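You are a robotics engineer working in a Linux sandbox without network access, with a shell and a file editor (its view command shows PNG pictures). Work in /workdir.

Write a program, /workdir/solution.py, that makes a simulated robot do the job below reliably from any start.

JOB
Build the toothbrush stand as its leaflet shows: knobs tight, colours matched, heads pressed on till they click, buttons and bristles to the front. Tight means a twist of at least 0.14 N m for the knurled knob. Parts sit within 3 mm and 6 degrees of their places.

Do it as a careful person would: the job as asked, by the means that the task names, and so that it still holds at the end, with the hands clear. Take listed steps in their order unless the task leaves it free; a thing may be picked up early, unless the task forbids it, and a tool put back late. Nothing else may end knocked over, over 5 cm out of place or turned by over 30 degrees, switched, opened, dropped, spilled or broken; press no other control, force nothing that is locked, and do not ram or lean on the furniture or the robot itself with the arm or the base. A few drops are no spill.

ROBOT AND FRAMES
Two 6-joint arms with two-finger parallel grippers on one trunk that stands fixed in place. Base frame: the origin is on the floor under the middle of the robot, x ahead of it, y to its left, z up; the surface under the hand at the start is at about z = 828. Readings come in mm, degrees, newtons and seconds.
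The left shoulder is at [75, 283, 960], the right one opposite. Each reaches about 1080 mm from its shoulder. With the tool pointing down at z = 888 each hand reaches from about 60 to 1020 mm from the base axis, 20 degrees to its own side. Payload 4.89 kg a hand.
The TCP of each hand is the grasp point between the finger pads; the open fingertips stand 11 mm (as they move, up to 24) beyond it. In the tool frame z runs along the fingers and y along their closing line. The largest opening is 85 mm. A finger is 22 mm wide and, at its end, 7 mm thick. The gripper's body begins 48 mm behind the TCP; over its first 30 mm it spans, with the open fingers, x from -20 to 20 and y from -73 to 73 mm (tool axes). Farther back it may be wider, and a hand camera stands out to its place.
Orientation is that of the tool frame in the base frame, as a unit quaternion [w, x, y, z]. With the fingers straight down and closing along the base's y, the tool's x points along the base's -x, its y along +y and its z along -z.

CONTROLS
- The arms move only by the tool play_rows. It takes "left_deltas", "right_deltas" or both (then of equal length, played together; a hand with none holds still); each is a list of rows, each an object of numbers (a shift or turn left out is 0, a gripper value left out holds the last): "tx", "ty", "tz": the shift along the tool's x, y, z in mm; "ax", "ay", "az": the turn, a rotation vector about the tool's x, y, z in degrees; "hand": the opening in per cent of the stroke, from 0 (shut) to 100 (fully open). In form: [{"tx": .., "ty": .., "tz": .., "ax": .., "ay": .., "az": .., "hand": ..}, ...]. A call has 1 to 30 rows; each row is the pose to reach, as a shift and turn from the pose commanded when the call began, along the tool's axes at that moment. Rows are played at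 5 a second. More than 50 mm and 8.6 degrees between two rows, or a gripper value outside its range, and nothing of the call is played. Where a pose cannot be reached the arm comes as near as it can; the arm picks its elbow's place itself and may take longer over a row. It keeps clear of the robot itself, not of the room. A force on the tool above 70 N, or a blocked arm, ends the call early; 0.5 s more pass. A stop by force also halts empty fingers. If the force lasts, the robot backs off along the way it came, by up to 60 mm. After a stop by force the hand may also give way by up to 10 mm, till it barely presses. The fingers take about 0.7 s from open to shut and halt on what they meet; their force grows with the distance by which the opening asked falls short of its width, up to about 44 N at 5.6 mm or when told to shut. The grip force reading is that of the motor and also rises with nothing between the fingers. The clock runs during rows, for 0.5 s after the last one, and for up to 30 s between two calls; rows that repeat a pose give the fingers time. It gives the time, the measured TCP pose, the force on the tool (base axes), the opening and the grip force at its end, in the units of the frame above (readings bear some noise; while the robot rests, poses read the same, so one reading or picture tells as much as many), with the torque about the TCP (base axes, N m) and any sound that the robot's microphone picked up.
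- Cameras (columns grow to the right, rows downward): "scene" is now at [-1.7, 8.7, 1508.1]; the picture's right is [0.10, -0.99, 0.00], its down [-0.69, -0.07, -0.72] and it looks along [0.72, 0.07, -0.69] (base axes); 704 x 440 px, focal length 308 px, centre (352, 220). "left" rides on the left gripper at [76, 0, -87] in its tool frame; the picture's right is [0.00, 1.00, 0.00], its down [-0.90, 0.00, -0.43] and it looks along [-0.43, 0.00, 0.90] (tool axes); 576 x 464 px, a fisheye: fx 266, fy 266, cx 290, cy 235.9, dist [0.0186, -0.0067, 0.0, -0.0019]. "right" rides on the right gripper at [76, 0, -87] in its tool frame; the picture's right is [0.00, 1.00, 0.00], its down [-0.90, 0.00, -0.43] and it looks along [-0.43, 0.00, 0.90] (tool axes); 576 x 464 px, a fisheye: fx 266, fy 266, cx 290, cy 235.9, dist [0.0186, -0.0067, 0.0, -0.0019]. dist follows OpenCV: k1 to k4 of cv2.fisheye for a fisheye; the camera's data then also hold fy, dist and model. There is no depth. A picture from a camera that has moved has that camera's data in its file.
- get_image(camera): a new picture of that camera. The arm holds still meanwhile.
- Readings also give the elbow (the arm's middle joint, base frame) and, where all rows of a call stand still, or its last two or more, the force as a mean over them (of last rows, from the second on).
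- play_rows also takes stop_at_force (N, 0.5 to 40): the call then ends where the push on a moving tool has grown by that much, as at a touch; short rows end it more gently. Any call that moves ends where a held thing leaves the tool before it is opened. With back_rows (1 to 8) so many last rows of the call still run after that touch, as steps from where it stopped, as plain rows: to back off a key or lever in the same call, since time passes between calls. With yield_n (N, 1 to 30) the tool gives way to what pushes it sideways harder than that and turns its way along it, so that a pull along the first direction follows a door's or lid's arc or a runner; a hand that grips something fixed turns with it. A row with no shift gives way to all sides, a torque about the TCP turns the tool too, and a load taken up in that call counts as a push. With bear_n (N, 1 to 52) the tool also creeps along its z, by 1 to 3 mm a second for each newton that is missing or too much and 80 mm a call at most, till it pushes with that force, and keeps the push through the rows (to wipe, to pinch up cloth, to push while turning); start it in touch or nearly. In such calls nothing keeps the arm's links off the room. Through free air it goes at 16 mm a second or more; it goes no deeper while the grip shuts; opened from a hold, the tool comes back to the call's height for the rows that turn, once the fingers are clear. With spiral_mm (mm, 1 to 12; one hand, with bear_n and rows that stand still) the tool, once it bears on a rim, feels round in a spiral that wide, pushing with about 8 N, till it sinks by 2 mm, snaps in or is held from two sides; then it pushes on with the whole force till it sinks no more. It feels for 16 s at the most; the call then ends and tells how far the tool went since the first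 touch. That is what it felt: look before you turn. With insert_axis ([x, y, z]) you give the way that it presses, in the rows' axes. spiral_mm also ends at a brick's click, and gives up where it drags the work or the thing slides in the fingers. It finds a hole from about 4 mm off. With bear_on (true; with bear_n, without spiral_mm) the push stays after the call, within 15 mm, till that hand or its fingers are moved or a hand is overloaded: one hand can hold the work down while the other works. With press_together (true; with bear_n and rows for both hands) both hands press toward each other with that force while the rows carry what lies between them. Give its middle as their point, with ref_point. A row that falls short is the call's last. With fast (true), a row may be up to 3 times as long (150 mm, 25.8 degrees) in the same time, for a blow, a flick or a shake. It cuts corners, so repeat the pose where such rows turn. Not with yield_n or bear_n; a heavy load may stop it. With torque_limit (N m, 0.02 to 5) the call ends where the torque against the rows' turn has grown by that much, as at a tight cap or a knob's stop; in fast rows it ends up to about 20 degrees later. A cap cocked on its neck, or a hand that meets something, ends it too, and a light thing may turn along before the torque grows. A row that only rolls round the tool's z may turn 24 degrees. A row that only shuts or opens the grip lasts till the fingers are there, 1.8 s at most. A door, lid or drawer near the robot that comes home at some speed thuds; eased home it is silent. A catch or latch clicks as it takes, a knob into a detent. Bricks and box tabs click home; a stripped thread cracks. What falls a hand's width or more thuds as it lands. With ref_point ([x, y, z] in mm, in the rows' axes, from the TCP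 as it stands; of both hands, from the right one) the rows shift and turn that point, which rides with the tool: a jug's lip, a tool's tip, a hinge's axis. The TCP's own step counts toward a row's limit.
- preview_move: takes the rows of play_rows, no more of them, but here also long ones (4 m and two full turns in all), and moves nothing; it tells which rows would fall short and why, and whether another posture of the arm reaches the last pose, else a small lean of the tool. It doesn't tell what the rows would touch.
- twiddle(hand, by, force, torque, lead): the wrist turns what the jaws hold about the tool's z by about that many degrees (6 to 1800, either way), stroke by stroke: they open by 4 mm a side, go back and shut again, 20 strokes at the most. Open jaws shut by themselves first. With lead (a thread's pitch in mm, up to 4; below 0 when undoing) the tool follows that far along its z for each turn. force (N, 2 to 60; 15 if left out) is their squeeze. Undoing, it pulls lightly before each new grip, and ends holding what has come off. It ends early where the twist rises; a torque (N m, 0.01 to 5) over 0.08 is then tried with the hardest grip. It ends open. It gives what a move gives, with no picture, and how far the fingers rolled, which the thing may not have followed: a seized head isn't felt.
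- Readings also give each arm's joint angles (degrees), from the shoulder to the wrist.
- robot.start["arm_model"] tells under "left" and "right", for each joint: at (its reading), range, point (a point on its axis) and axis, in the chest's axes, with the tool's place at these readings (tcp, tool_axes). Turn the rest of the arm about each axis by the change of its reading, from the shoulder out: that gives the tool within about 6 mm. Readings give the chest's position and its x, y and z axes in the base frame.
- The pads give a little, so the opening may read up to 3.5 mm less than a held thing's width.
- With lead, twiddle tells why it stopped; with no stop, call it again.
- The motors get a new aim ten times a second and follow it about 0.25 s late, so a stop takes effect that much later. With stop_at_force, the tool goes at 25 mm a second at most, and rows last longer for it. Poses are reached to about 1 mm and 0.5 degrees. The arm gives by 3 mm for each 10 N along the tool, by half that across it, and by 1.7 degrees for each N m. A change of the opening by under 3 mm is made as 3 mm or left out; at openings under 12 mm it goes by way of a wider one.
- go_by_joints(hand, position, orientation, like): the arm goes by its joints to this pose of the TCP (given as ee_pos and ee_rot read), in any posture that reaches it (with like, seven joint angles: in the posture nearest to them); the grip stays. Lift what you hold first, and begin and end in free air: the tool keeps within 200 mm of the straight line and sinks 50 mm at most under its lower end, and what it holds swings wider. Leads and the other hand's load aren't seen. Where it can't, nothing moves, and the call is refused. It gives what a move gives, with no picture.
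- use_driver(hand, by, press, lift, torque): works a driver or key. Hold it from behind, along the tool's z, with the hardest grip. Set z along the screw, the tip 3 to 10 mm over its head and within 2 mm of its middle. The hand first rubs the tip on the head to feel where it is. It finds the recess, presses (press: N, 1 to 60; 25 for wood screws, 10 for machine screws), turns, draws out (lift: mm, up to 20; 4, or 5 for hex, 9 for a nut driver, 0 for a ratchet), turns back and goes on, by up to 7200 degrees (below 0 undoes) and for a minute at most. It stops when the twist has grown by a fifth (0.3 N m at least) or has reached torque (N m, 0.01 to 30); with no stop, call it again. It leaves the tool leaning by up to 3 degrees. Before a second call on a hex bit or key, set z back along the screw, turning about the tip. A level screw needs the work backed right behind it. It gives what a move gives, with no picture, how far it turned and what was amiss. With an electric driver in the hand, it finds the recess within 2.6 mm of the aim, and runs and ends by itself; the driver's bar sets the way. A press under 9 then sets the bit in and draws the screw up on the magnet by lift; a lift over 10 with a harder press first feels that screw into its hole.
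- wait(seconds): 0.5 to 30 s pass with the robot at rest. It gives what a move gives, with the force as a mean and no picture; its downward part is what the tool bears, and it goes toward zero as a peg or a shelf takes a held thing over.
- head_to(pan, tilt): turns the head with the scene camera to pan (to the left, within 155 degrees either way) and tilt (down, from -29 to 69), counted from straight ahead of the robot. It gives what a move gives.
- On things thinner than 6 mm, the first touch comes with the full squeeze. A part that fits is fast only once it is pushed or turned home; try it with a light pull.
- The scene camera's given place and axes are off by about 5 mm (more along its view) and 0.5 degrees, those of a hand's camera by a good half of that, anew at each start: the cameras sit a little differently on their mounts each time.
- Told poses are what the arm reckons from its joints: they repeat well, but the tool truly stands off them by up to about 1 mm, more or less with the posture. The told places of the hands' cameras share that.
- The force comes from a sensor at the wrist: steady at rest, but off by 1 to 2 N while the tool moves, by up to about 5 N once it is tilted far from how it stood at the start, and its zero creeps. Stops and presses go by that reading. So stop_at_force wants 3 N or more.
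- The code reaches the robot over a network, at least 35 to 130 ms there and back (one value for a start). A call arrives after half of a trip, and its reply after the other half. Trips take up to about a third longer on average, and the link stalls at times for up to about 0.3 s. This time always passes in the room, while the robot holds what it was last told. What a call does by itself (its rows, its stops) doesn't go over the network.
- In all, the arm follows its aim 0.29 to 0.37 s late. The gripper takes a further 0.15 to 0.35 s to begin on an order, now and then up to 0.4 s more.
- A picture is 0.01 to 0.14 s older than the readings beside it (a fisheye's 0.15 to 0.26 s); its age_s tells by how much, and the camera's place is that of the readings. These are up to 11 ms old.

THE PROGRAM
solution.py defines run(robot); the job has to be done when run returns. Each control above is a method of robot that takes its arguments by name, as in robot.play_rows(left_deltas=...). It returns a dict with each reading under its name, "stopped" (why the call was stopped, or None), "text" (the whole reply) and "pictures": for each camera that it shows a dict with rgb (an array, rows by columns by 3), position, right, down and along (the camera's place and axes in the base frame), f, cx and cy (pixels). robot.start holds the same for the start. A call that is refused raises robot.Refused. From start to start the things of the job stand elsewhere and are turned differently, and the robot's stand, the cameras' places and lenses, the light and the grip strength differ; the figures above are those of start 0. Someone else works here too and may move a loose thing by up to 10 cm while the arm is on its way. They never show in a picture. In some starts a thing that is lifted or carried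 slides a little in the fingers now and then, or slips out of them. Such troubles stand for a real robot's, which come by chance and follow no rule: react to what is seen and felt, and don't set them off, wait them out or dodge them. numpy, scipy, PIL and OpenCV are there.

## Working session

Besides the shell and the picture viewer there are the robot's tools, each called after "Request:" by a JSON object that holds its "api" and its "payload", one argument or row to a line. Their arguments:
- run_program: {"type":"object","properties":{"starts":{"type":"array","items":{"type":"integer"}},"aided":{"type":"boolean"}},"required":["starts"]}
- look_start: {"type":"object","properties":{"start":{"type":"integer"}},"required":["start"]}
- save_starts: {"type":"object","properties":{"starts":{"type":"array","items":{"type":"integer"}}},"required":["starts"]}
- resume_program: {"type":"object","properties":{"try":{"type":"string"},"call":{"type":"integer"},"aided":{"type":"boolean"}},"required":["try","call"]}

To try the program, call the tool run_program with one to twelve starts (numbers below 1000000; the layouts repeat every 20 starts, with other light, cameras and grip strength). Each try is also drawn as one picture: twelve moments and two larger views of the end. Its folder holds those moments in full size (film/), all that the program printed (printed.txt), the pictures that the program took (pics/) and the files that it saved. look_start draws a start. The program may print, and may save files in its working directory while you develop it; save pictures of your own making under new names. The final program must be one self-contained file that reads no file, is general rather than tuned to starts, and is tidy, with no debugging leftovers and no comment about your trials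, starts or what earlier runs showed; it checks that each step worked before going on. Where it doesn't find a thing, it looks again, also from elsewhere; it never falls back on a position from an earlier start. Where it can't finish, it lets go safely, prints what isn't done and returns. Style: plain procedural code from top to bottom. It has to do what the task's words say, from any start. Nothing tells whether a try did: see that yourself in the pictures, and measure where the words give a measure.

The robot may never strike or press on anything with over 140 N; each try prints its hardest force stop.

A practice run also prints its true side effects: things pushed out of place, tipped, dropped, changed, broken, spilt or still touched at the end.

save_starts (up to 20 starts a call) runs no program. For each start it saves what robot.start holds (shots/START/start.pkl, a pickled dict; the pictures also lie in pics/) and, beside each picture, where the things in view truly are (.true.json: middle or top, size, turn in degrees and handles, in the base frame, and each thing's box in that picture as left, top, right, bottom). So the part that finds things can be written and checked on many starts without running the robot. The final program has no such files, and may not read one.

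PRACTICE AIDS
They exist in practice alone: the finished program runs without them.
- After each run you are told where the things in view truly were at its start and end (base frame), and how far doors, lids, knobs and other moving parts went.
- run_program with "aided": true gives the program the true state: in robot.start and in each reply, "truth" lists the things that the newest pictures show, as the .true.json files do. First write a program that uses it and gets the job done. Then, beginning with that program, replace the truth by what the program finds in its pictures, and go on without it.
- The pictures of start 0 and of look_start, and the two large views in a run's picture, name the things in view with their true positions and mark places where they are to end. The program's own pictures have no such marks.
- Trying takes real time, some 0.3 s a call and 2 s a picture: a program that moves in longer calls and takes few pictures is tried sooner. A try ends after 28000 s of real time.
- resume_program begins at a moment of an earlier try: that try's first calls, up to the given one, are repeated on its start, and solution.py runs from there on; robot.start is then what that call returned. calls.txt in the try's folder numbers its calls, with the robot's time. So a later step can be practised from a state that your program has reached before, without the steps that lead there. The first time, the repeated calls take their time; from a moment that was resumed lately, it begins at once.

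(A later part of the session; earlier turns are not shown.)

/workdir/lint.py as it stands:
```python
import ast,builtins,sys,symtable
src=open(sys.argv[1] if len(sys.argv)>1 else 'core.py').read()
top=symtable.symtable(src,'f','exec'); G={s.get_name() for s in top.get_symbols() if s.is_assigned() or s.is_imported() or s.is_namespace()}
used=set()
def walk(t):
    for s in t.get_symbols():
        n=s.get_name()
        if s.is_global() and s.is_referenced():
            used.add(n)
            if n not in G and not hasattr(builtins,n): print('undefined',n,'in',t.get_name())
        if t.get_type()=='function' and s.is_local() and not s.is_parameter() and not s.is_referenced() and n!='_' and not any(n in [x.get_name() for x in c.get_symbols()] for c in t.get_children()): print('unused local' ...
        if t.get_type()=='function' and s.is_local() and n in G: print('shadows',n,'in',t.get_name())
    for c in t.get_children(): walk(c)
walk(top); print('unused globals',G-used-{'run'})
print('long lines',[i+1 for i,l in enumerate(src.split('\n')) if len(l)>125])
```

Request:
{"api": "run_program", "payload": {
  "starts": [81,83,88,90],
  "aided": true
}}

```text
start 81: the program ran to its end; ended at 675 s after 309 calls; force stops 0; side effects: none; picture: runs/022_start81/film.png
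truly, at the start (base frame, mm): toothbrush stand base middle [698.0, 24.0, 876.0], turned -98.0 degrees; spacer tube middle [699.0, 337.0, 859.0], turned -20.0 degrees; spacer tube middle [712.0, 417.0, 859.0], turned -11.0 degrees; bamboo rack plate middle [789.0, 356.0, 850.0], turned -86.0 degrees; rinsing beaker middle [684.0, 266.0, 874.0], turned 55.0 degrees; blue brush handle middle [755.0, -346.0, 907.0], turned -91.0 degrees; pink brush handle middle [756.0, -222.0, 907.0], turned -91.0 degrees; green brush handle middle [754.0, -408.0, 907.0], turned -91.0 degrees; orange brush handle middle [756.0, -284.0, 907.0], turned -91.0 degrees; knurled knob middle [674.0, 394.0, 841.0], turned 22.0 degrees; knurled knob middle [722.0, 382.0, 841.0], turned -86.0 degrees; blue brush head middle [659.0, -282.0, 866.0], turned -91.0 degrees; pink brush head middle [657.0, -406.0, 866.0], turned -91.0 degrees; green brush head middle [659.0, -220.0, 866.0], turned -91.0 degrees; orange brush head middle [658.0, -344.0, 866.0], turned -91.0 degrees; stand parts tray middle [724.0, 352.0, 837.0], turned -86.0 degrees
truly, at the end (base frame, mm): toothbrush stand base middle [698.0, 24.0, 876.0], turned -98.0 degrees; spacer tube middle [689.0, -45.0, 877.0], turned -30.0 degrees; spacer tube middle [718.0, 165.0, 877.0], turned -9.0 degrees; bamboo rack plate middle [703.0, 59.0, 909.0], turned -98.0 degrees; rinsing beaker middle [682.0, -97.0, 892.0], turned 86.0 degrees; blue brush handle middle [713.0, 126.0, 925.0], turned -98.0 degrees; pink brush handle middle [707.0, 81.0, 925.0], turned -98.0 degrees; green brush handle middle [700.0, 37.0, 925.0], turned -95.0 degrees; orange brush handle middle [694.0, -8.0, 925.0], turned -98.0 degrees; knurled knob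 middle [688.0, -45.0, 922.0], turned 20.0 degrees; knurled knob middle [718.0, 165.0, 922.0], turned -88.0 degrees; blue brush head middle [711.0, 126.0, 1014.0], turned -98.0 degrees; pink brush head middle [705.0, 82.0, 1014.0], turned -97.0 degrees; green brush head middle [698.0, 37.0, 1014.0], turned -99.0 degrees; orange brush head middle [692.0, -7.0, 1014.0], turned -98.0 degrees
The stand is built.

start 83: the program ran to its end; ended at 667 s after 307 calls; force stops 0; side effects: none; picture: runs/022_start83/film.png
truly, at the start (base frame, mm): toothbrush stand base middle [663.0, 84.0, 876.0], turned -100.0 degrees; spacer tube middle [581.0, 507.0, 859.0], turned -170.0 degrees; spacer tube middle [527.0, 470.0, 859.0], turned 162.0 degrees; bamboo rack plate middle [682.0, 411.0, 850.0], turned -86.0 degrees; rinsing beaker middle [610.0, 336.0, 874.0], turned 62.0 degrees; blue brush handle middle [668.0, -275.0, 907.0], turned -94.0 degrees; pink brush handle middle [677.0, -152.0, 907.0], turned -94.0 degrees; green brush handle middle [664.0, -337.0, 907.0], turned -94.0 degrees; orange brush handle middle [672.0, -213.0, 907.0], turned -94.0 degrees; knurled knob middle [560.0, 432.0, 841.0], turned -86.0 degrees; knurled knob middle [615.0, 436.0, 841.0], turned -86.0 degrees; blue brush head middle [576.0, -207.0, 866.0], turned -94.0 degrees; pink brush head middle [567.0, -330.0, 866.0], turned -94.0 degrees; green brush head middle [580.0, -145.0, 866.0], turned -94.0 degrees; orange brush head middle [571.0, -268.0, 866.0], turned -94.0 degrees; stand parts tray middle [617.0, 406.0, 837.0], turned -86.0 degrees
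truly, at the end (base frame, mm): toothbrush stand base middle [662.0, 83.0, 876.0], turned -100.0 degrees; spacer tube middle [686.0, 223.0, 877.0], turned 179.0 degrees; spacer tube middle [651.0, 14.0, 877.0], turned 162.0 degrees; bamboo rack plate middle [668.0, 118.0, 909.0], turned -100.0 degrees; rinsing beaker middle [642.0, -38.0, 892.0], turned 91.0 degrees; blue brush handle middle [680.0, 185.0, 925.0], turned -100.0 degrees; pink brush handle middle [673.0, 140.0, 925.0], turned -100.0 degrees; green brush handle middle [665.0, 96.0, 925.0], turned -100.0 degrees; orange brush handle middle [657.0, 51.0, 925.0], turned -100.0 degrees; knurled knob middle [651.0, 14.0, 922.0], turned -88.0 degrees; knurled knob middle [686.0, 223.0, 922.0], turned -88.0 degrees; blue brush head middle [678.0, 185.0, 1014.0], turned -100.0 degrees; pink brush head middle [671.0, 140.0, 1014.0], turned -100.0 degrees; green brush head middle [663.0, 97.0, 1014.0], turned -100.0 degrees; orange brush head middle [655.0, 52.0, 1014.0], turned -100.0 degrees; stand parts tray middle [617.0, 406.0, 837.0], turned -86.0 degrees
The stand is built.

start 88: the program ran to its end; ended at 733 s after 345 calls; force stops 0; side effects: none; picture: runs/022_start88/film.png
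truly, at the start (base frame, mm): toothbrush stand base middle [658.0, -12.0, 876.0], turned -87.0 degrees; spacer tube middle [593.0, 428.0, 859.0], turned 13.0 degrees; spacer tube middle [586.0, 298.0, 859.0], turned 62.0 degrees; bamboo rack plate middle [730.0, 320.0, 850.0], turned -85.0 degrees; rinsing beaker middle [633.0, 233.0, 874.0], turned -14.0 degrees; blue brush handle middle [702.0, -382.0, 907.0], turned -96.0 degrees; pink brush handle middle [716.0, -259.0, 907.0], turned -96.0 degrees; green brush handle middle [696.0, -444.0, 907.0], turned -96.0 degrees; orange brush handle middle [709.0, -321.0, 907.0], turned -96.0 degrees; knurled knob middle [608.0, 340.0, 841.0], turned -85.0 degrees; knurled knob middle [663.0, 345.0, 841.0], turned -85.0 degrees; blue brush head middle [612.0, -310.0, 866.0], turned -96.0 degrees; pink brush head middle [599.0, -433.0, 866.0], turned -96.0 degrees; green brush head middle [619.0, -248.0, 866.0], turned -96.0 degrees; orange brush head middle [606.0, -372.0, 866.0], turned -96.0 degrees; toothbrush tray middle [656.0, -346.0, 841.0], turned -96.0 degrees
truly, at the end (base frame, mm): toothbrush stand base middle [658.0, -13.0, 876.0], turned -87.0 degrees; spacer tube middle [651.0, 128.0, 877.0], turned 60.0 degrees; spacer tube middle [662.0, -83.0, 877.0], turned 64.0 degrees; bamboo rack plate middle [657.0, 22.0, 909.0], turned -87.0 degrees; rinsing beaker middle [664.0, -136.0, 892.0], turned 31.0 degrees; blue brush handle middle [654.0, 89.0, 925.0], turned -87.0 degrees; pink brush handle middle [656.0, 44.0, 925.0], turned -85.0 degrees; green brush handle middle [658.0, 0.0, 925.0], turned -88.0 degrees; orange brush handle middle [660.0, -46.0, 925.0], turned -87.0 degrees; knurled knob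 middle [662.0, -83.0, 922.0], turned -98.0 degrees; knurled knob middle [651.0, 129.0, 922.0], turned -88.0 degrees; blue brush head middle [652.0, 89.0, 1014.0], turned -87.0 degrees; pink brush head middle [654.0, 44.0, 1014.0], turned -87.0 degrees; green brush head middle [656.0, 0.0, 1014.0], turned -87.0 degrees; orange brush head middle [658.0, -46.0, 1014.0], turned -87.0 degrees; toothbrush tray middle [656.0, -346.0, 841.0], turned -96.0 degrees
Mishap: the left hand was stopped: stopped in row 8 (left hand): the held thing left the tool; the commanded pose is now the measured one
The stand is built.

start 90: the program ran to its end; ended at 735 s after 342 calls; force stops 0; side effects: none; picture: runs/022_start90/film.png
truly, at the start (base frame, mm): toothbrush stand base middle [697.0, 88.0, 876.0], turned -90.0 degrees; spacer tube middle [624.0, 465.0, 859.0], turned -120.0 degrees; spacer tube middle [716.0, 520.0, 859.0], turned 86.0 degrees; bamboo rack plate middle [775.0, 403.0, 850.0], turned -90.0 degrees; rinsing beaker middle [679.0, 312.0, 874.0], turned 40.0 degrees; blue brush handle middle [762.0, -291.0, 907.0], turned -95.0 degrees; pink brush handle middle [773.0, -167.0, 907.0], turned -95.0 degrees; green brush handle middle [757.0, -353.0, 907.0], turned -95.0 degrees; orange brush handle middle [768.0, -229.0, 907.0], turned -95.0 degrees; knurled knob middle [655.0, 432.0, 841.0], turned -90.0 degrees; knurled knob middle [710.0, 433.0, 841.0], turned -90.0 degrees; blue brush head middle [671.0, -221.0, 866.0], turned -95.0 degrees; pink brush head middle [661.0, -345.0, 866.0], turned -95.0 degrees; green brush head middle [676.0, -159.0, 866.0], turned -95.0 degrees; orange brush head middle [666.0, -283.0,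 866.0], turned -95.0 degrees; toothbrush tray middle [715.0, -256.0, 841.0], turned -95.0 degrees
truly, at the end (base frame, mm): toothbrush stand base middle [698.0, 88.0, 876.0], turned -90.0 degrees; spacer tube middle [699.0, 231.0, 877.0], turned -122.0 degrees; spacer tube middle [697.0, 19.0, 877.0], turned 28.0 degrees; bamboo rack plate middle [698.0, 125.0, 909.0], turned -90.0 degrees; rinsing beaker middle [697.0, -34.0, 892.0], turned 70.0 degrees; blue brush handle middle [699.0, 192.0, 925.0], turned -91.0 degrees; pink brush handle middle [699.0, 147.0, 925.0], turned -95.0 degrees; green brush handle middle [698.0, 102.0, 925.0], turned -92.0 degrees; orange brush handle middle [698.0, 56.0, 925.0], turned -91.0 degrees; knurled knob middle [697.0, 18.0, 922.0], turned -91.0 degrees; knurled knob middle [698.0, 230.0, 922.0], turned -88.0 degrees; blue brush head middle [697.0, 192.0, 1014.0], turned -90.0 degrees; pink brush head middle [697.0, 147.0, 1014.0], turned -90.0 degrees; green brush head middle [696.0, 102.0, 1014.0], turned -91.0 degrees; orange brush head middle [696.0, 56.0, 1014.0], turned -90.0 degrees
truly, parts that move: battery tester test button slides from 0 (shut) to 3 (open) mm: -0 at the start, -0 to -0 on the way, -0 at the end
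Mishap: the pink handle slipped out
Mishap: the orange handle is not where it was
The stand is built.
```

```bash
cd /workdir; grep -v "  roll\|poise" runs/022_start90/out.txt | sed -n '/INSTALL blue handle/,/INSTALL beaker/p' | grep -v "stand True\|find beaker" | cut -c1-170
```

```text
 415.3 INSTALL blue handle -67.5 cpu 15
 415.3  plan ('right', [763.0, -291.0, 940.0, 40.0, -10.0], 45, [699.0, 193.0, 850.0], 0)
 422.7  find blue handle True [763.3, -290.3, 831.2] err [1.3, 0.7, -0.8] yaw 0.3 lean 0.0/0 0.70(53) 0.71(54) 0.00(0) v38
 429.0  took True [762.5, -291.2, 939.5, 40.5, -9.8] F=[-1.0, -1.1, -0.2] op=26.1
 437.4  grip [16.8, 0.2, 106.6] err [1.1, 0.4, -0.4] yaw 0.3 lean 0.8/1 0.57(47) v39
 443.5  down 4 N left 2.7 [700.0, 192.3, 957.4, 44.6, -9.4] F=[-1.1, -0.5, 0.7] op=26.1
 447.1  inspect blue handle True True [-0.1, 0.1, 0.0] err [0.7, -0.2, -0.3] yaw 0.5 lean 0.3/0 z -1.1 0.72(55) v40
 447.1 INSTALL pink handle -22.5 cpu 17
 447.1  plan ('right', [773.0, -168.0, 940.0, 70.0, -10.0], 75, [699.0, 147.0, 850.0], 0)
 451.4  find pink handle True [773.3, -166.9, 831.2] err [0.3, 0.1, -0.8] yaw 0.3 lean 0.0/0 0.76(58) 0.76(58) 0.13(10) 0.18(14) v41
 457.9  took True [772.7, -167.7, 939.5, 70.1, -9.7] F=[-1.1, -0.9, -0.2] op=25.7
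 464.5  grip [17.8, -1.0, 109.1] err [0.4, -0.7, 31.3] yaw 4.7 lean 1.0/0 0.39(29) v42
 469.4   ! feel_down the pink handle slipped out 
 469.4 PRINT Mishap: the pink handle slipped out
 469.4 RECOVER [698.2, 148.8, 991.7, 74.6, -8.9] F=[-0.8, -0.6, 0.6] op=21.1
 484.5  inspect pink handle True True [-0.0, -0.1, 0.0] err [0.8, 0.1, -0.3] yaw 4.7 lean 0.5/0 z 0.0 0.82(186) v45
 484.5 INSTALL green handle 22.5 cpu 18
 484.5  plan ('right', [758.0, -352.0, 940.0, -65.0, 0.0], -60, [699.0, 102.0, 850.0], 0)
 489.1  find green handle True [758.3, -352.9, 831.2] err [1.3, 0.1, -0.8] yaw 0.3 lean 0.0/0 0.72(55) 0.71(54) 0.07(5) v46
 495.6  took True [759.0, -353.4, 939.4, -64.7, 0.0] F=[-1.1, -1.1, 0.1] op=25.7
 503.1  grip [0.6, -0.0, 108.2] err [1.4, -0.3, -1.2] yaw 0.3 lean 0.4/0 0.59(48) v47
 508.1  down 4 N left 3.6 [699.7, 101.4, 958.5, -60.2, -0.0] F=[-1.0, -1.5, 0.5] op=25.7
 511.8  inspect green handle True True [0.0, 0.0, 0.0] err [0.8, -0.8, -0.3] yaw 1.6 lean 0.1/0 z -0.8 0.61(46) v48
 511.8 INSTALL orange handle 67.5 cpu 19
 511.8  plan ('right', [768.0, -229.0, 940.0, 55.0, 0.0], 60, [699.0, 57.0, 850.0], 0)
 516.7  find orange handle False [768.3, -228.8, 831.7] err [0.3, 0.2, -0.3] yaw 0.3 lean 0.0/0 0.18(14) 0.38(29) v49
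 516.7   ! take the orange handle is not where it was 
 516.7 PRINT Mishap: the orange handle is not where it was
 516.7 RECOVER [768.1, -228.8, 1023.6, 55.3, -0.1] F=[-0.7, -0.3, 0.2] op=40.6
 532.2  find orange handle True [768.3, -229.0, 831.2] err [0.3, 0.0, -0.8] yaw 0.3 lean 0.0/0 0.65(148) 0.64(147) 0.64(147) 0.06(12) 0.19(43) 0.04(7) v52
 553.3  find orange handle True [768.3, -228.8, 831.2] err [0.3, 0.2, -0.8] yaw 0.3 lean 0.0/0 0.58(220) 0.58(219) 0.29(109) 0.12(46) v57
 553.3  examined True err [0.3, 0.2, -0.8] yaw 0.3 lean 0.0/0 [-0.0, -0.0, 1.0]
 553.3  plan ('right', [768.0, -229.0, 939.0, 55.0, 0.0], 60, [699.0, 57.0, 850.0], 0)
 564.0  took True [768.3, -228.3, 939.1, 55.5, -0.0] F=[-1.2, -0.8, 0.5] op=25.7
 569.9  grip [-0.1, -1.1, 108.4] err [1.2, 0.7, -1.1] yaw 0.1 lean 0.6/0 0.64(53) v58
 575.4  down 4 N left 1.9 [698.1, 57.7, 957.0, 59.3, 0.4] F=[-0.6, -0.4, 0.1] op=25.7
 579.0  inspect orange handle True True [0.0, -0.0, 0.0] err [0.3, 0.5, -0.3] yaw 0.5 lean 0.4/0 z -0.5 0.72(55) v59
 579.0 INSTALL blue head -67.5 cpu 22
 579.0  plan ('left', [673.0, -221.0, 888.0, -5.0, -10.0], 0, [700.0, 192.0, 993.0], 0)
 587.8  find blue head True [671.5, -220.1, 831.2] err [0.5, 0.9, -0.8] yaw 0.3 lean 0.0/0 0.86(49) 0.86(49) 0.16(9) v60
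 593.0  took True [671.2, -219.6, 887.1, -4.7, -10.3] F=[-0.4, -0.9, -0.2] op=12.9
 600.0  grip [9.7, -1.0, 54.8] err [0.4, 0.7, 0.0] yaw 0.3 lean 0.2/1 0.72(41) v61
 600.0  aim [-0.0, 0.3, -0.0] 0.80(61)
 603.8  down 4 N left 2.9 [698.9, 194.3, 1048.3, -0.2, -10.2] F=[0.8, -1.2, -0.5] op=12.9
 606.9     > play_rows ['heard: snap']
 608.2  pressed [699.3, 194.0, 1035.4, -0.2, -10.4] F=[0.4, -1.2, 2.1] op=12.9
 611.6  inspect blue head True True [-1.0, 0.4, -13.0] err [1.1, 1.2, -0.3] yaw -0.2 lean 0.0/0 z -14.4 0.93(53) v62
 611.6 INSTALL pink head -22.5 cpu 23
 611.6  plan ('right', [663.0, -344.0, 888.0, -5.0, -10.0], 0, [699.0, 148.0, 993.0], 0)
 618.4  find pink head True [661.3, -344.4, 831.2] err [0.3, 0.6, -0.8] yaw 0.3 lean 0.0/0 0.86(49) 0.86(49) 0.16(9) v63
 623.6  took True [661.3, -344.4, 887.4, -4.8, -10.4] F=[-1.3, -1.0, 0.9] op=12.9
 631.1  grip [10.1, -0.6, 54.8] err [0.1, -0.1, 0.2] yaw 0.4 lean 0.2/0 0.86(49) v64
 631.1  aim [-0.6, -0.0, -0.0] 0.83(63)
 634.0  down 4 N left 3.2 [698.7, 148.0, 1048.6, -0.1, -10.2] F=[-0.5, -0.5, 0.5] op=12.9
 637.0     > play_rows ['heard: snap']
 638.3  pressed [699.2, 148.7, 1035.5, -0.2, -10.6] F=[-0.8, -0.5, 4.8] op=12.9
 642.4  inspect pink head True True [-1.2, 0.2, -13.0] err [1.3, 0.3, -0.3] yaw -0.3 lean 0.0/0 z -14.6 0.75(43) v65
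 642.4 INSTALL green head 22.5 cpu 23
 642.4  plan ('right', [678.0, -160.0, 888.0, -5.0, 0.0], 0, [699.0, 102.0, 993.0], 0)
 646.5  find green head True [677.0, -159.2, 831.2] err [1.0, -0.2, -0.8] yaw 0.3 lean 0.0/0 0.77(44) 0.77(44) v66
 651.6  took True [677.2, -158.8, 887.3, -4.8, 0.1] F=[-1.6, -0.6, -0.4] op=12.9
 657.7  grip [0.4, -0.1, 56.6] err [0.2, -0.2, -1.3] yaw -0.0 lean 0.5/1 0.72(41) v67
 657.7  aim [-0.6, 0.4, -0.0] 0.82(62)
 660.7  down 4 N left 2.8 [698.6, 102.4, 1049.2, -0.6, 0.1] F=[-0.7, -0.3, -0.2] op=12.9
 663.7     > play_rows ['heard: snap']
 665.0  pressed [698.6, 103.0, 1035.0, -0.6, -0.2] F=[-0.3, -0.3, 3.1] op=12.9
 668.4  inspect green head True True [-1.1, 0.1, -13.0] err [2.1, 0.4, -0.3] yaw 0.7 lean 0.0/0 z -14.3 0.79(45) v68
 668.4 INSTALL orange head 67.5 cpu 24
 668.4  plan ('right', [668.0, -283.0, 888.0, -5.0, 0.0], 0, [699.0, 57.0, 993.0], 0)
 673.0  find orange head True [666.6, -282.6, 831.2] err [0.6, 0.4, -0.8] yaw 0.3 lean 0.0/0 0.77(44) v69
 678.0  took True [667.0, -282.9, 887.9, -4.7, -0.1] F=[-0.9, -0.9, 0.1] op=12.9
 684.4  grip [0.4, 0.4, 56.3] err [1.0, 0.0, -0.3] yaw -0.4 lean 0.1/0 0.82(46) v70
 684.4  aim [-0.5, -1.0, -0.0] 0.59(44)
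 687.2  down 4 N left 3.2 [697.9, 55.8, 1049.3, -0.3, -0.2] F=[-1.2, -0.1, 0.3] op=12.9
 690.2     > play_rows ['heard: snap']
 691.6  pressed [698.9, 56.3, 1035.5, -0.2, -0.5] F=[-1.0, -0.6, 2.7] op=12.9
 695.0  inspect orange head True True [-1.3, -1.0, -13.0] err [1.3, 0.5, -0.3] yaw -0.1 lean 0.0/1 z -14.3 0.79(45) v71
 695.0 INSTALL beaker 159.0 cpu 25
```

```bash
cd /workdir && grep -v "  roll\|poise" runs/022_start88/out.txt | grep -B6 -A14 "Mishap" | cut -c1-170;  grep -v "  roll\|poise" runs/022_start81/out.txt | sed -n '/INSTALL green handle/,/INSTALL orange handle/p' | cut -c1-170; grep -v "  roll\|poise" runs/022_start81/out.txt | sed -n '/INSTALL green head/,/INSTALL orange head/p' | cut -c1-170
```

```text
 134.3  plan ('left', [730.0, 319.0, 869.0, -85.0, -0.0], -88, [657.0, 23.0, 905.0], 0)
 138.8  find plate True [730.2, 319.4, 846.5] err [0.2, -0.6, 0.5] yaw -0.3 lean 0.1/0 0.90(169) v30
 138.8  find beaker False [631.8, 231.7, 831.5] err [-1.2, -1.3, 0.0] yaw -76.0 lean 0.0/0  v30
 144.8  took True [730.3, 318.8, 869.1, -85.2, 0.2] F=[0.0, 0.3, 0.6] op=47.9
 149.2     > play_rows ['stopped in row 8 (left hand): the held thing left the tool; the commanded pose is now the measured one']
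 149.2   ! travel the left hand was stopped: stopped in row 8 (left hand): the held thing left the tool; the commanded pose is now the measured one 
 149.2 PRINT Mishap: the left hand was stopped: stopped in row 8 (left hand): the held thing left the tool; the commanded pose is now the measured one
 149.2 RECOVER [676.3, 207.4, 985.2, -86.2, -0.1] F=[1.1, 0.1, 0.0] op=0.0
 166.1  find plate True [704.5, 262.4, 845.3] err [0.2, -0.3, 1.3] yaw -0.9 lean 6.2/8 0.83(470) v33
 186.7  find plate True [704.3, 262.2, 844.5] err [-0.1, -0.4, 0.5] yaw -0.7 lean 7.1/8 0.73(683) v38
 186.7  examined True err [-0.1, -0.4, 0.5] yaw -0.7 lean 7.1/8 [-0.09, 0.08, 0.99]
 186.7  plan ('left', [707.0, 309.0, 864.0, 85.0, 4.0], 92, [657.0, 23.0, 905.0], 0)
 201.2  took True [707.8, 308.7, 863.5, 85.3, 3.9] F=[0.8, -0.7, 0.6] op=48.3
 207.1  stand True [656.2, 23.1, 850.0] -87.65 1.00(192)
 207.1  grip [44.6, 0.0, 22.9] err [-0.2, -0.8, -0.0] yaw 0.2 lean 0.2/6 0.53(82) v39
 211.7  down 3 N left -0.4 [654.5, 67.2, 941.2, 92.2, -0.1] F=[0.8, -0.1, 0.0] op=48.3
 211.7  grip [44.8, -0.4, 23.4] err [-0.4, -0.6, -0.3] yaw -0.7 lean 1.4/6 0.78(120) v40
 213.6  down 4 N left 3.4 [654.6, 67.4, 928.9, 92.3, -0.1] F=[0.7, -0.4, 1.7] op=48.3
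 216.5  inspect plate True True [0.6, -0.3, 0.0] err [-0.3, -1.1, 0.0] yaw -0.5 lean 0.2/0 z -0.5 0.95(162) v41
 216.5 INSTALL knob -106.0 cpu 14
 216.5  plan ('left', [663.0, 344.0, 859.0, 0.0, 0.0], 0, [652.0, 129.0, 919.0], 0)
 467.9 INSTALL green handle 22.5 cpu 15
 467.9  plan ('right', [754.0, -406.0, 940.0, 59.0, 0.0], 52, [700.0, 39.0, 850.0], 0)
 472.7  find green handle True [754.7, -406.0, 831.8] err [0.7, 2.0, -0.2] yaw 0.1 lean 0.0/0 0.63(48) 0.62(47) 0.08(6) v44
 479.2  took True [755.2, -405.8, 939.6, 59.0, -0.4] F=[-0.3, 0.2, 1.0] op=25.6
 487.3  stand True [703.5, 60.9, 850.3] -98.14 0.69(101)
 487.3  grip [1.2, 0.2, 109.7] err [0.7, 1.7, 0.4] yaw -1.9 lean 0.7/0 0.60(50) v45
 492.4  down 4 N left 3.1 [700.6, 38.5, 960.1, 52.0, -0.6] F=[-0.3, 0.2, 1.2] op=25.6
 496.2  inspect green handle True True [0.0, 0.0, 0.0] err [0.1, 1.8, 0.3] yaw -2.1 lean 0.2/0 z -1.1 0.76(58) v46
 496.2 INSTALL orange handle 67.5 cpu 16
 580.3 INSTALL green head 22.5 cpu 19
 580.3  plan ('right', [662.0, -219.0, 888.0, -1.0, 0.0], -8, [701.0, 39.0, 993.0], 0)
 584.5  find green head True [660.4, -218.5, 831.8] err [1.4, 1.5, -0.2] yaw 0.1 lean 0.0/0 0.79(45) 0.79(45) v56
 589.8  took True [659.7, -218.2, 887.4, -0.9, 0.1] F=[-0.5, 0.2, 0.7] op=12.7
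 596.0  stand True [704.2, 60.8, 850.3] -98.39 0.43(81)
 596.0  grip [-0.2, -0.0, 56.7] err [-0.1, 1.2, -1.2] yaw 0.3 lean 0.1/1 0.58(33) v57
 596.0  aim [-1.0, 0.0, -0.0] 0.71(54)
 600.1  down 4 N left 2.4 [699.8, 38.9, 1049.4, -8.8, 0.2] F=[-0.3, 0.4, 0.9] op=12.7
 603.2     > play_rows ['heard: snap']
 604.6  pressed [700.2, 39.1, 1035.5, -8.8, -0.1] F=[0.2, -0.1, 3.2] op=12.7
 608.1  inspect green head True True [-1.5, 0.2, -13.0] err [1.4, 1.7, 0.3] yaw 0.6 lean 0.0/0 z -14.8 0.75(43) v58
 608.1 INSTALL orange head 67.5 cpu 20
```

```bash
cd /workdir && ls && wc -l src/* && python3 lint.py
```

```text
__pycache__
build.sh
core.py
dev_cal.py
dev_col.py
dev_geo.py
dev_reach.py
dev_truth.py
dev_truth2.py
devlib.py
explib.py
lint.py
mkdrop.py
old
pics
runs
shots
solution.py
src
start0
t_base.py
t_cal.py
t_cl.py
t_d.py
t_data.py
t_det.py
t_fc.py
t_find.py
t_fit.py
t_fit2.py
t_h.py
t_h2.py
t_h3.py
t_h4.py
t_h5.py
t_k.py
t_kn.py
t_leaf.py
t_lp.py
t_ly.py
t_m.py
t_m2.py
t_m3.py
t_mock.py
t_n.py
t_plan.py
t_prof.py
t_rad.py
t_rand.py
t_reg.py
t_reg2.py
t_sp.py
t_tray.py
t_wb.py
t_x.py
t_y.py
v
   128 src/a_head.py
    91 src/b_arm.py
   146 src/c_move.py
   312 src/d_see.py
    67 src/dev.txt
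   129 src/e_world.py
   252 src/f_find.py
   154 src/g_survey.py
   163 src/h_plan.py
   424 src/i_handle.py
    59 src/j_main.py
     1 src/known.txt
    30 src/z_data.py
    22 src/z_drop.py
    27 src/z_jam.py
     1 src/z_none.py
   129 src/z_phys.py
  2135 total
shadows angle in heading
shadows angle in wrap
shadows radius in arm_shape
shadows roll in arm_shape
unused local elbow in arm_shape
shadows radius in gripper_shape
unused local y in gripper_shape
unused local z in gripper_shape
shadows radius in post
shadows shift in make_row
shadows first in play_poses
unused local place in play_poses
unused local axes in play_poses
unused local start in spaced
unused local leg in spaced
unused local height in travel
shadows radius in project
shadows angle in project
shadows radius in cover
shadows radius in circle
shadows play in fit_outline
shadows radius in arc
shadows radius in outline_of
unused local coloured in spot_base
shadows radius in part_blocks
shadows radius in load_shape
unused local outside in spot_tray
unused local bare in spot_plate
unused local axes in spot_upright
unused local play in find_upright
shadows play in find_upright
unused local steel in find_upright
shadows radius in spot_lying
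unused local ways in spot_lying
unused local outward in end_darkness
unused local points in end_darkness
unused local around in end_darkness
shadows angle in facing
shadows first in face_by_row
unused local blocks in examine
unused local ends in locate_stand
unused local height in grasps
shadows radius in grasps
unused local length in grasps
unused local yaws in grasps
shadows radius in clear_height
unused local left in resting_targets
unused local right in resting_targets
unused local move in rock
unused local blocks in room_to_turn
unused local point in room_to_turn
unused local balls in room_to_turn
unused globals set()
long lines [998, 1049]
```

```bash
cd /workdir && cat src/a_head.py src/b_arm.py src/c_move.py
```

```text
"""Builds the toothbrush stand: spacers, rack plate, knobs, handles, heads, beaker.

Lengths are in mm, angles in degrees, forces in N. A pose is [x, y, z, yaw, tilt]: the tool
points down, is tilted about its closing line (towards its camera's side) and then yawed.
"""
import itertools
import re

import cv2
import numpy as np
from scipy.optimize import least_squares
from scipy.spatial.transform import Rotation

# The kit. Places on the base run along it from the middle of its four discs.
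BASE_THICK = 22.5
DISCS = (-67.5, -22.5, 22.5, 67.5)
DISC_RADIUS = 18.5
RODS = (-106.0, 106.0)
ROD_HEIGHT = 74.5
RING = 159.0
PLATE_HOLE = 14.2
TRAY_FLOOR = 4.0
TRAY_HALF = (130.0, 100.0)
TRAY_RIM = 18.0
LEAFLET_LEAN = 33.0
SIZE = {  # radius and height
    "spacer": (7.5, 55.0), "knob": (11.0, 18.0), "beaker": (28.0, 85.0),
    "handle": (13.0, 150.0), "head": (6.8, 68.0), "plate": (24.0, 8.0),
}
PROFILE = {  # heights and radii of the coloured bodies
    "handle": ((0, 13.0), (108, 13.0), (129, 9.6)),
    "head": ((0, 6.5), (14, 7.0), (30, 4.9), (42, 3.5), (50, 3.1)),
    "beaker": ((0, 28.0), (85, 28.0)),
}
SEAT = {  # how high a part's foot is set above the base, and how far above that it meets its rod, hole or ring
    "spacer": (0.0, 74.5), "plate": (55.0, 19.5), "knob": (68.5, 6.0),
    "handle": (0.0, 63.0), "head": (143.0, 7.0), "beaker": (0.0, 5.0),
}
GRASP = {  # the height at which a part is taken, how far beyond the TCP that lies, and its width there
    "spacer": (42.0, 5.0, 16.0), "plate": (10.0, 12.5, 48.0), "knob": (12.0, 15.0, 22.0),
    "handle": (103.0, 5.0, 26.0), "head": (55.0, 1.0, 13.0), "beaker": (68.0, 5.0, 56.0),
}
FALLEN_GRASPS = {"spacer": (42, 30), "knob": (17, 9), "handle": (103, 80, 55), "head": (19,), "beaker": (68, 45)}
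TRAVEL = {"head": 13.0, "knob": 5.5}  # how much farther a seated part is pressed or screwed
HOLDERS = {"handle": (17.5, 22.0), "head": (2.5, 16.0)}  # radius and height of what holds them in their tray
COLOURS = ("blue", "pink", "green", "orange")
HUES = {  # middle hue, its tolerance, least saturation
    "blue": (225, 25, 0.40), "pink": (340, 24, 0.16), "green": (112, 40, 0.28),
    "orange": (20, 14, 0.70), "teal": (174, 18, 0.35), "bamboo": (42, 10, 0.33), "wood": (25, 10, 0.22),
    "brown": (35, 19, 0.33), "bristle": (200, 13, 0.35),
}

# The robot.
UPPER_ARM, FOREARM, ARM_OFFSET, WRIST, TOOL = 425.0, 392.2, 134.0, 100.0, 242.0
STROKE = 85.0
UP = np.array([0.0, 0.0, 1.0])

state = {}


class Trouble(Exception):
    """A step did not work."""


# ---------------------------------------------------------------- geometry

def heading(angle):
    return np.array([np.cos(np.radians(angle)), np.sin(np.radians(angle)), 0.0])


def wrap(angle):
    return (angle + 180.0) % 360.0 - 180.0


def bearing(vector):
    return np.degrees(np.arctan2(vector[1], vector[0]))


def unit(vectors):
    return vectors / (np.linalg.norm(vectors, axis=-1, keepdims=True) + 1e-9)


def yaw_axes(yaw):
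    return np.stack([heading(yaw), heading(yaw + 90), UP], 1)


def lying_axes(direction):
    return np.stack([heading(direction + 90), UP, heading(direction)], 1)


def tool_axes(pose):
    c, s = np.cos(np.radians(pose[4])), np.sin(np.radians(pose[4]))
    return yaw_axes(pose[3]) @ np.array([[-c, 0, -s], [0, 1, 0], [s, 0, -c]])


def make_pose(point, yaw, tilt=0.0):
    return np.array([point[0], point[1], point[2], yaw, tilt], float)


def raised(pose, height):
    return pose + np.array([0, 0, height, 0, 0])


def upright(part):
    return part["axes"][2, 2] > 0.95


def middle_of(part):
    return part["at"] + part["axes"][:, 2] * SIZE[part["kind"]][1] / 2


def turn_over(part):
    part.update(at=2 * middle_of(part) - part["at"], axes=part["axes"] * (1, -1, -1))


def yaw_of(part):
    return bearing(part["axes"][:, 0])


def name_of(part):
    return " ".join(filter(None, (part.get("colour"), part["kind"])))


def on_base(along, height=0.0, across=0.0):
    """A point given in the frame of the stand's base; across is positive towards its back."""
    base = state["base"]
    return base["at"] + yaw_axes(base["yaw"]) @ np.array([along, across, height])


# ---------------------------------------------------------------- arm and room model

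def arm_shape(hand, pose):
    """Returns the reach to spare (below 0: out of reach) and balls that cover the arm."""
    axes, shoulder = tool_axes(pose), state["shoulder"][hand]
    side = 1.0 if hand == "left" else -1.0
    wrist = pose[:3] - TOOL * axes[:, 2]
    out = wrist - shoulder
    radius = max(np.hypot(out[0], out[1]), ARM_OFFSET + 1)
    azimuth = np.degrees(np.arctan2(out[1], out[0]) + side * np.arcsin(ARM_OFFSET / radius))
    normal = heading(azimuth + 90)
    link = np.cross(axes[:, 2], normal)
    link /= np.linalg.norm(link)
    knuckle = wrist - WRIST * link
    forearm_end = knuckle + side * ARM_OFFSET * normal
    span = forearm_end - shoulder
    length = np.linalg.norm(span)
    roll = np.degrees(np.arctan2(link @ axes[:, 1], -link @ axes[:, 0]))
    roll = abs(pose[3] - azimuth + wrap(-roll - pose[3] + azimuth))
    spare = min(UPPER_ARM + FOREARM - 6 - length, length - 250, 5 * (170 - roll))
    foot = min((length ** 2 + UPPER_ARM ** 2 - FOREARM ** 2) / (2 * length), UPPER_ARM)
    elbow = shoulder + (span * foot + np.cross(span, normal) * np.sqrt(UPPER_ARM ** 2 - foot ** 2)) / length
    centres = [wrist, knuckle, (knuckle + forearm_end) / 2]
    centres += [forearm_end + (elbow - forearm_end) * k for k in (0, 0.15, 0.3, 0.45)]
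    return spare, np.c_[centres, np.full(len(centres), 52.0)]


def fingertip(opening):
    """How far the fingertips stand beyond the TCP."""
    return np.sqrt(57.15 ** 2 - (opening / 2 - 5.4) ** 2) - 32.6


def gripper_shape(opening):
    """Balls (x, y, z, radius) that cover the gripper, in the tool frame."""
    opening = round(opening)
    if opening not in state["shapes"]:
        half, tip = opening / 2, fingertip(opening)
        knee = np.array([57 + 0.11 * opening, -64 - 0.28 * opening])
        rods = [  # from (y, z), to (y, z), radius, half width
            ((half + 3.5, tip - 3.5), (half + 3.5, tip - 36), 3.5, 8),
            ((half + 9, tip - 9), (half + 9, tip - 36), 4, 6),
            ((half + 9, tip - 43), (half + 27, tip - 51), 6.5, 9),
            ((half + 27, tip - 51), knee, 6.5, 9),
            ((half + 8, tip - 46), (14, -80), 6, 14),
            (knee, (30, -84), 6.5, 3),
            ((6, -59), (32, -84), 10, 11),
        ]
        balls = []
        for start, end, radius, width in rods:
            count = int(np.hypot(*np.subtract(end, start)) / radius) + 2
            for y, z in np.linspace(start, end, count):
                balls += [(x, s * y, z, radius) for x in (-width, 0, width) for s in (-1, 1)]
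        balls += [(x, y, -110, 12) for x in (-27, 0, 27) for y in (-20, 20)]
        balls += [(0, 0, z, 41) for z in (-125, -150, -175, -200)]
        balls += [(-46, y, z, 13) for y in (-9, 9) for z in (-92, -105, -118)]
        balls += [(78, 0, -100, 21), (55, 0, -114, 11)]
        state["shapes"][opening] = np.array(balls, float)
    return state["shapes"][opening]


def block(centre, half, yaw=0.0, corner=0.0, axes=None):
    """An obstacle: a box whose upright edges may be rounded."""
    axes = yaw_axes(yaw) if axes is None else axes
    return np.r_[centre, axes.ravel(), half, corner]


def post(foot, radius, height, axes=np.eye(3)):
    return block(foot + axes[:, 2] * height / 2, (radius, radius, height / 2), corner=radius, axes=axes)


def distances(points, blocks):
    """Signed distance of each point (columns) from each block (rows)."""
    local = np.abs((points[None] - blocks[:, None, :3]) @ blocks[:, 3:12].reshape(-1, 3, 3))
    corner = blocks[:, None, 15]
    beyond = local - blocks[:, None, 12:15]
    flat = beyond[..., :2] + corner[..., None]
    side = np.linalg.norm(np.maximum(flat, 0), axis=2) + np.minimum(flat.max(2), 0) - corner
    top = beyond[..., 2]
    return np.hypot(np.maximum(side, 0), np.maximum(top, 0)) + np.minimum(np.maximum(side, top), 0)


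def clearance(hand, pose, balls, blocks):
    """Returns the reach to spare and the least gap (30 at most) between arm, gripper or load and the blocks."""
    spare, arm = arm_shape(hand, pose)
    centres = pose[:3] + balls[:, :3] @ tool_axes(pose).T
    gap = min(30.0, (distances(arm[:, :3], blocks) - arm[:, 3]).min())
    near = blocks[distances(centres[::7], blocks).min(1) < 130]
    if len(near):
        gap = min(gap, (distances(centres, near) - balls[:, 3]).min())
    return spare, gap

# ---------------------------------------------------------------- moving

def call(name, **arguments):
    try:
        state["reply"] = getattr(state["robot"], name)(**arguments)
    except state["robot"].Refused as refusal:
        raise Trouble("the robot refused: %s" % refusal)
    if re.search("heard:.*(snap|click)", state["reply"]["text"]):
        state["clicked"] = True
    return state["reply"]


def measured(hand):
    """The TCP's place and the tool's axes, as last read."""
    reply = state["reply"]
    w, x, y, z = reply[hand + "_ee_rot"]
    return np.array(reply[hand + "_ee_pos"], float), Rotation.from_quat([x, y, z, w]).as_matrix()


def pose_of(hand):
    place, axes = measured(hand)
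    joints = state["reply"][hand + "_joint angles"]
    rough = (joints[6] - joints[0]) * (1 if hand == "left" else -1)
    yaw = rough + wrap(np.degrees(np.arctan2(-axes[0, 1], axes[1, 1])) - rough)
    return make_pose(place, yaw, np.degrees(np.arctan2(-axes[:, 2] @ heading(yaw), -axes[2, 2])))


def opening_of(hand):
    return float(np.clip(state["reply"][hand + "_opening"], 0, STROKE))


def force_on(hand):
    return np.array(state["reply"][hand + "_contact_force"], float)


def make_row(shift, turn=(0, 0, 0)):
    return dict(zip(("tx", "ty", "tz", "ax", "ay", "az"), map(float, np.r_[shift, turn])))


def play(hand, rows, **options):
    return call("play_rows", **{hand + "_deltas": rows}, **options)


def play_poses(hand, poses, opening=None, **options):
    """Plays the poses as rows; returns why the arm was stopped, or None."""
    for first in range(0, len(poses), 30):
        place, axes = measured(hand)
        rows = [make_row(axes.T @ (pose[:3] - place),
                         Rotation.from_matrix(axes.T @ tool_axes(pose)).as_rotvec(degrees=True))
                for pose in poses[first:first + 30]]
        if opening is not None:
            rows[0]["hand"] = 100 * opening / STROKE
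        if play(hand, rows, **options)["stopped"]:
            return state["reply"]["stopped"]
    return None


def spaced(waypoints, step, turn=8.0):
    """Poses along the waypoints, at most a step or a turn apart."""
    waypoints = np.array(waypoints)
    legs = np.diff(waypoints, axis=0)
    lengths = np.maximum(np.linalg.norm(legs[:, :3], axis=1) / step, np.linalg.norm(legs[:, 3:], axis=1) / turn)
    poses = []
    for start, leg, length in zip(waypoints, legs, lengths):
        count = int(np.ceil(length))
        poses += [start + leg * k / count for k in range(1, count + 1)]
    return poses or [waypoints[-1]]


def glide(hand, waypoints, opening=None, step=35.0, **options):
    """Moves through the waypoints and comes to rest."""
    start = pose_of(hand)
    poses = [start] + spaced([start] + list(waypoints), step)
    if len(poses) > 3:
        poses[1:-1] = [0.7 * poses[0] + 0.3 * poses[1]] + poses[1:-1] + [0.3 * poses[-2] + 0.7 * poses[-1]]
    stopped = play_poses(hand, poses[1:] + poses[-1:], opening, **options)
    if stopped:
        raise Trouble("the %s hand was stopped: %s" % (hand, stopped))


def shift(hand, by, step=5.0, **options):
    """Shifts the tool in a straight line; returns why it was stopped, or None."""
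    by = measured(hand)[1].T @ np.asarray(by, float)
    count = int(np.clip(np.ceil(np.linalg.norm(by) / step), 1, 29))
    rows = [make_row(by * k / count) for k in range(1, count + 1)]
    return play(hand, rows + rows[-1:], **options)["stopped"]


def set_opening(hand, opening):
    """Opens or shuts the fingers; returns the opening reached."""
    play(hand, [{"hand": 100 * opening / STROKE}] * 2)
    return opening_of(hand)


def carried(hand):
    """Balls that cover what the hand holds."""
    return np.concatenate([np.zeros((0, 4))] + [load_shape(part) for part in state["parts"] if part.get("held") == hand])


def within_reach(hand, pose, spare=15.0):
    """The pose, drawn in towards the shoulder as far as the arm's reach asks."""
    pose = pose.copy()
    inward = state["shoulder"][hand][:2] - pose[:2]
    for _ in range(30):
        if arm_shape(hand, pose)[0] >= spare:
            break
        pose[:2] += 10 * inward / np.linalg.norm(inward)
    return pose


def travel(hand, goal, opening=None):
    """Goes to the goal by a way that keeps arm, gripper and load clear of everything known."""
    start, blocks = pose_of(hand), obstacles()
    load = carried(hand)
    balls = np.r_[gripper_shape(opening_of(hand)), load]
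    if opening is not None and abs(opening - opening_of(hand)) > 3:
        balls = np.r_[balls, gripper_shape(opening)]
    ends = [clearance(hand, pose, balls, blocks) for pose in (start, goal)]
    if ends[1][0] < -12:
        raise Trouble("the %s hand cannot reach there" % hand)
    least_spare = min(0.0, ends[0][0], ends[1][0]) - 1
    ways, detours = [[goal]], []
    for height in max(start[2], goal[2]) + np.array([0, 25, 50, 80, 120, 160, 220]):
        above = [within_reach(hand, raised(pose, height - pose[2]), 3) for pose in (start, goal)]
        middle = (above[0] + above[1]) / 2
        middle[:2] += 0.2 * (state["shoulder"][hand][:2] * (1, 0) - middle[:2])
        ways.append(above + [goal])
        (detours if len(load) else ways).append([above[0], middle, above[1], goal])  # it may leave the counter
    best = (-np.inf, None)
    for way in ways + detours:
        worst = np.inf
        for pose in spaced([start] + way, 16, 8):
            spare, gap = clearance(hand, pose, balls, blocks)
            wanted = min([25.0] + [end[1] + 0.15 * np.linalg.norm(pose[:3] - at[:3])
                                   for end, at in zip(ends, (start, goal))])
            worst = min(worst, gap - wanted, -100 if spare < least_spare else np.inf)
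            if worst <= best[0]:
                break
        if worst > best[0]:
            best = (worst, way)
        if best[0] > -1:
            break
    if best[0] < -18:
        raise Trouble("no clear way for the %s hand" % hand)
    glide(hand, best[1], opening, 35 if len(load) else 45)
```

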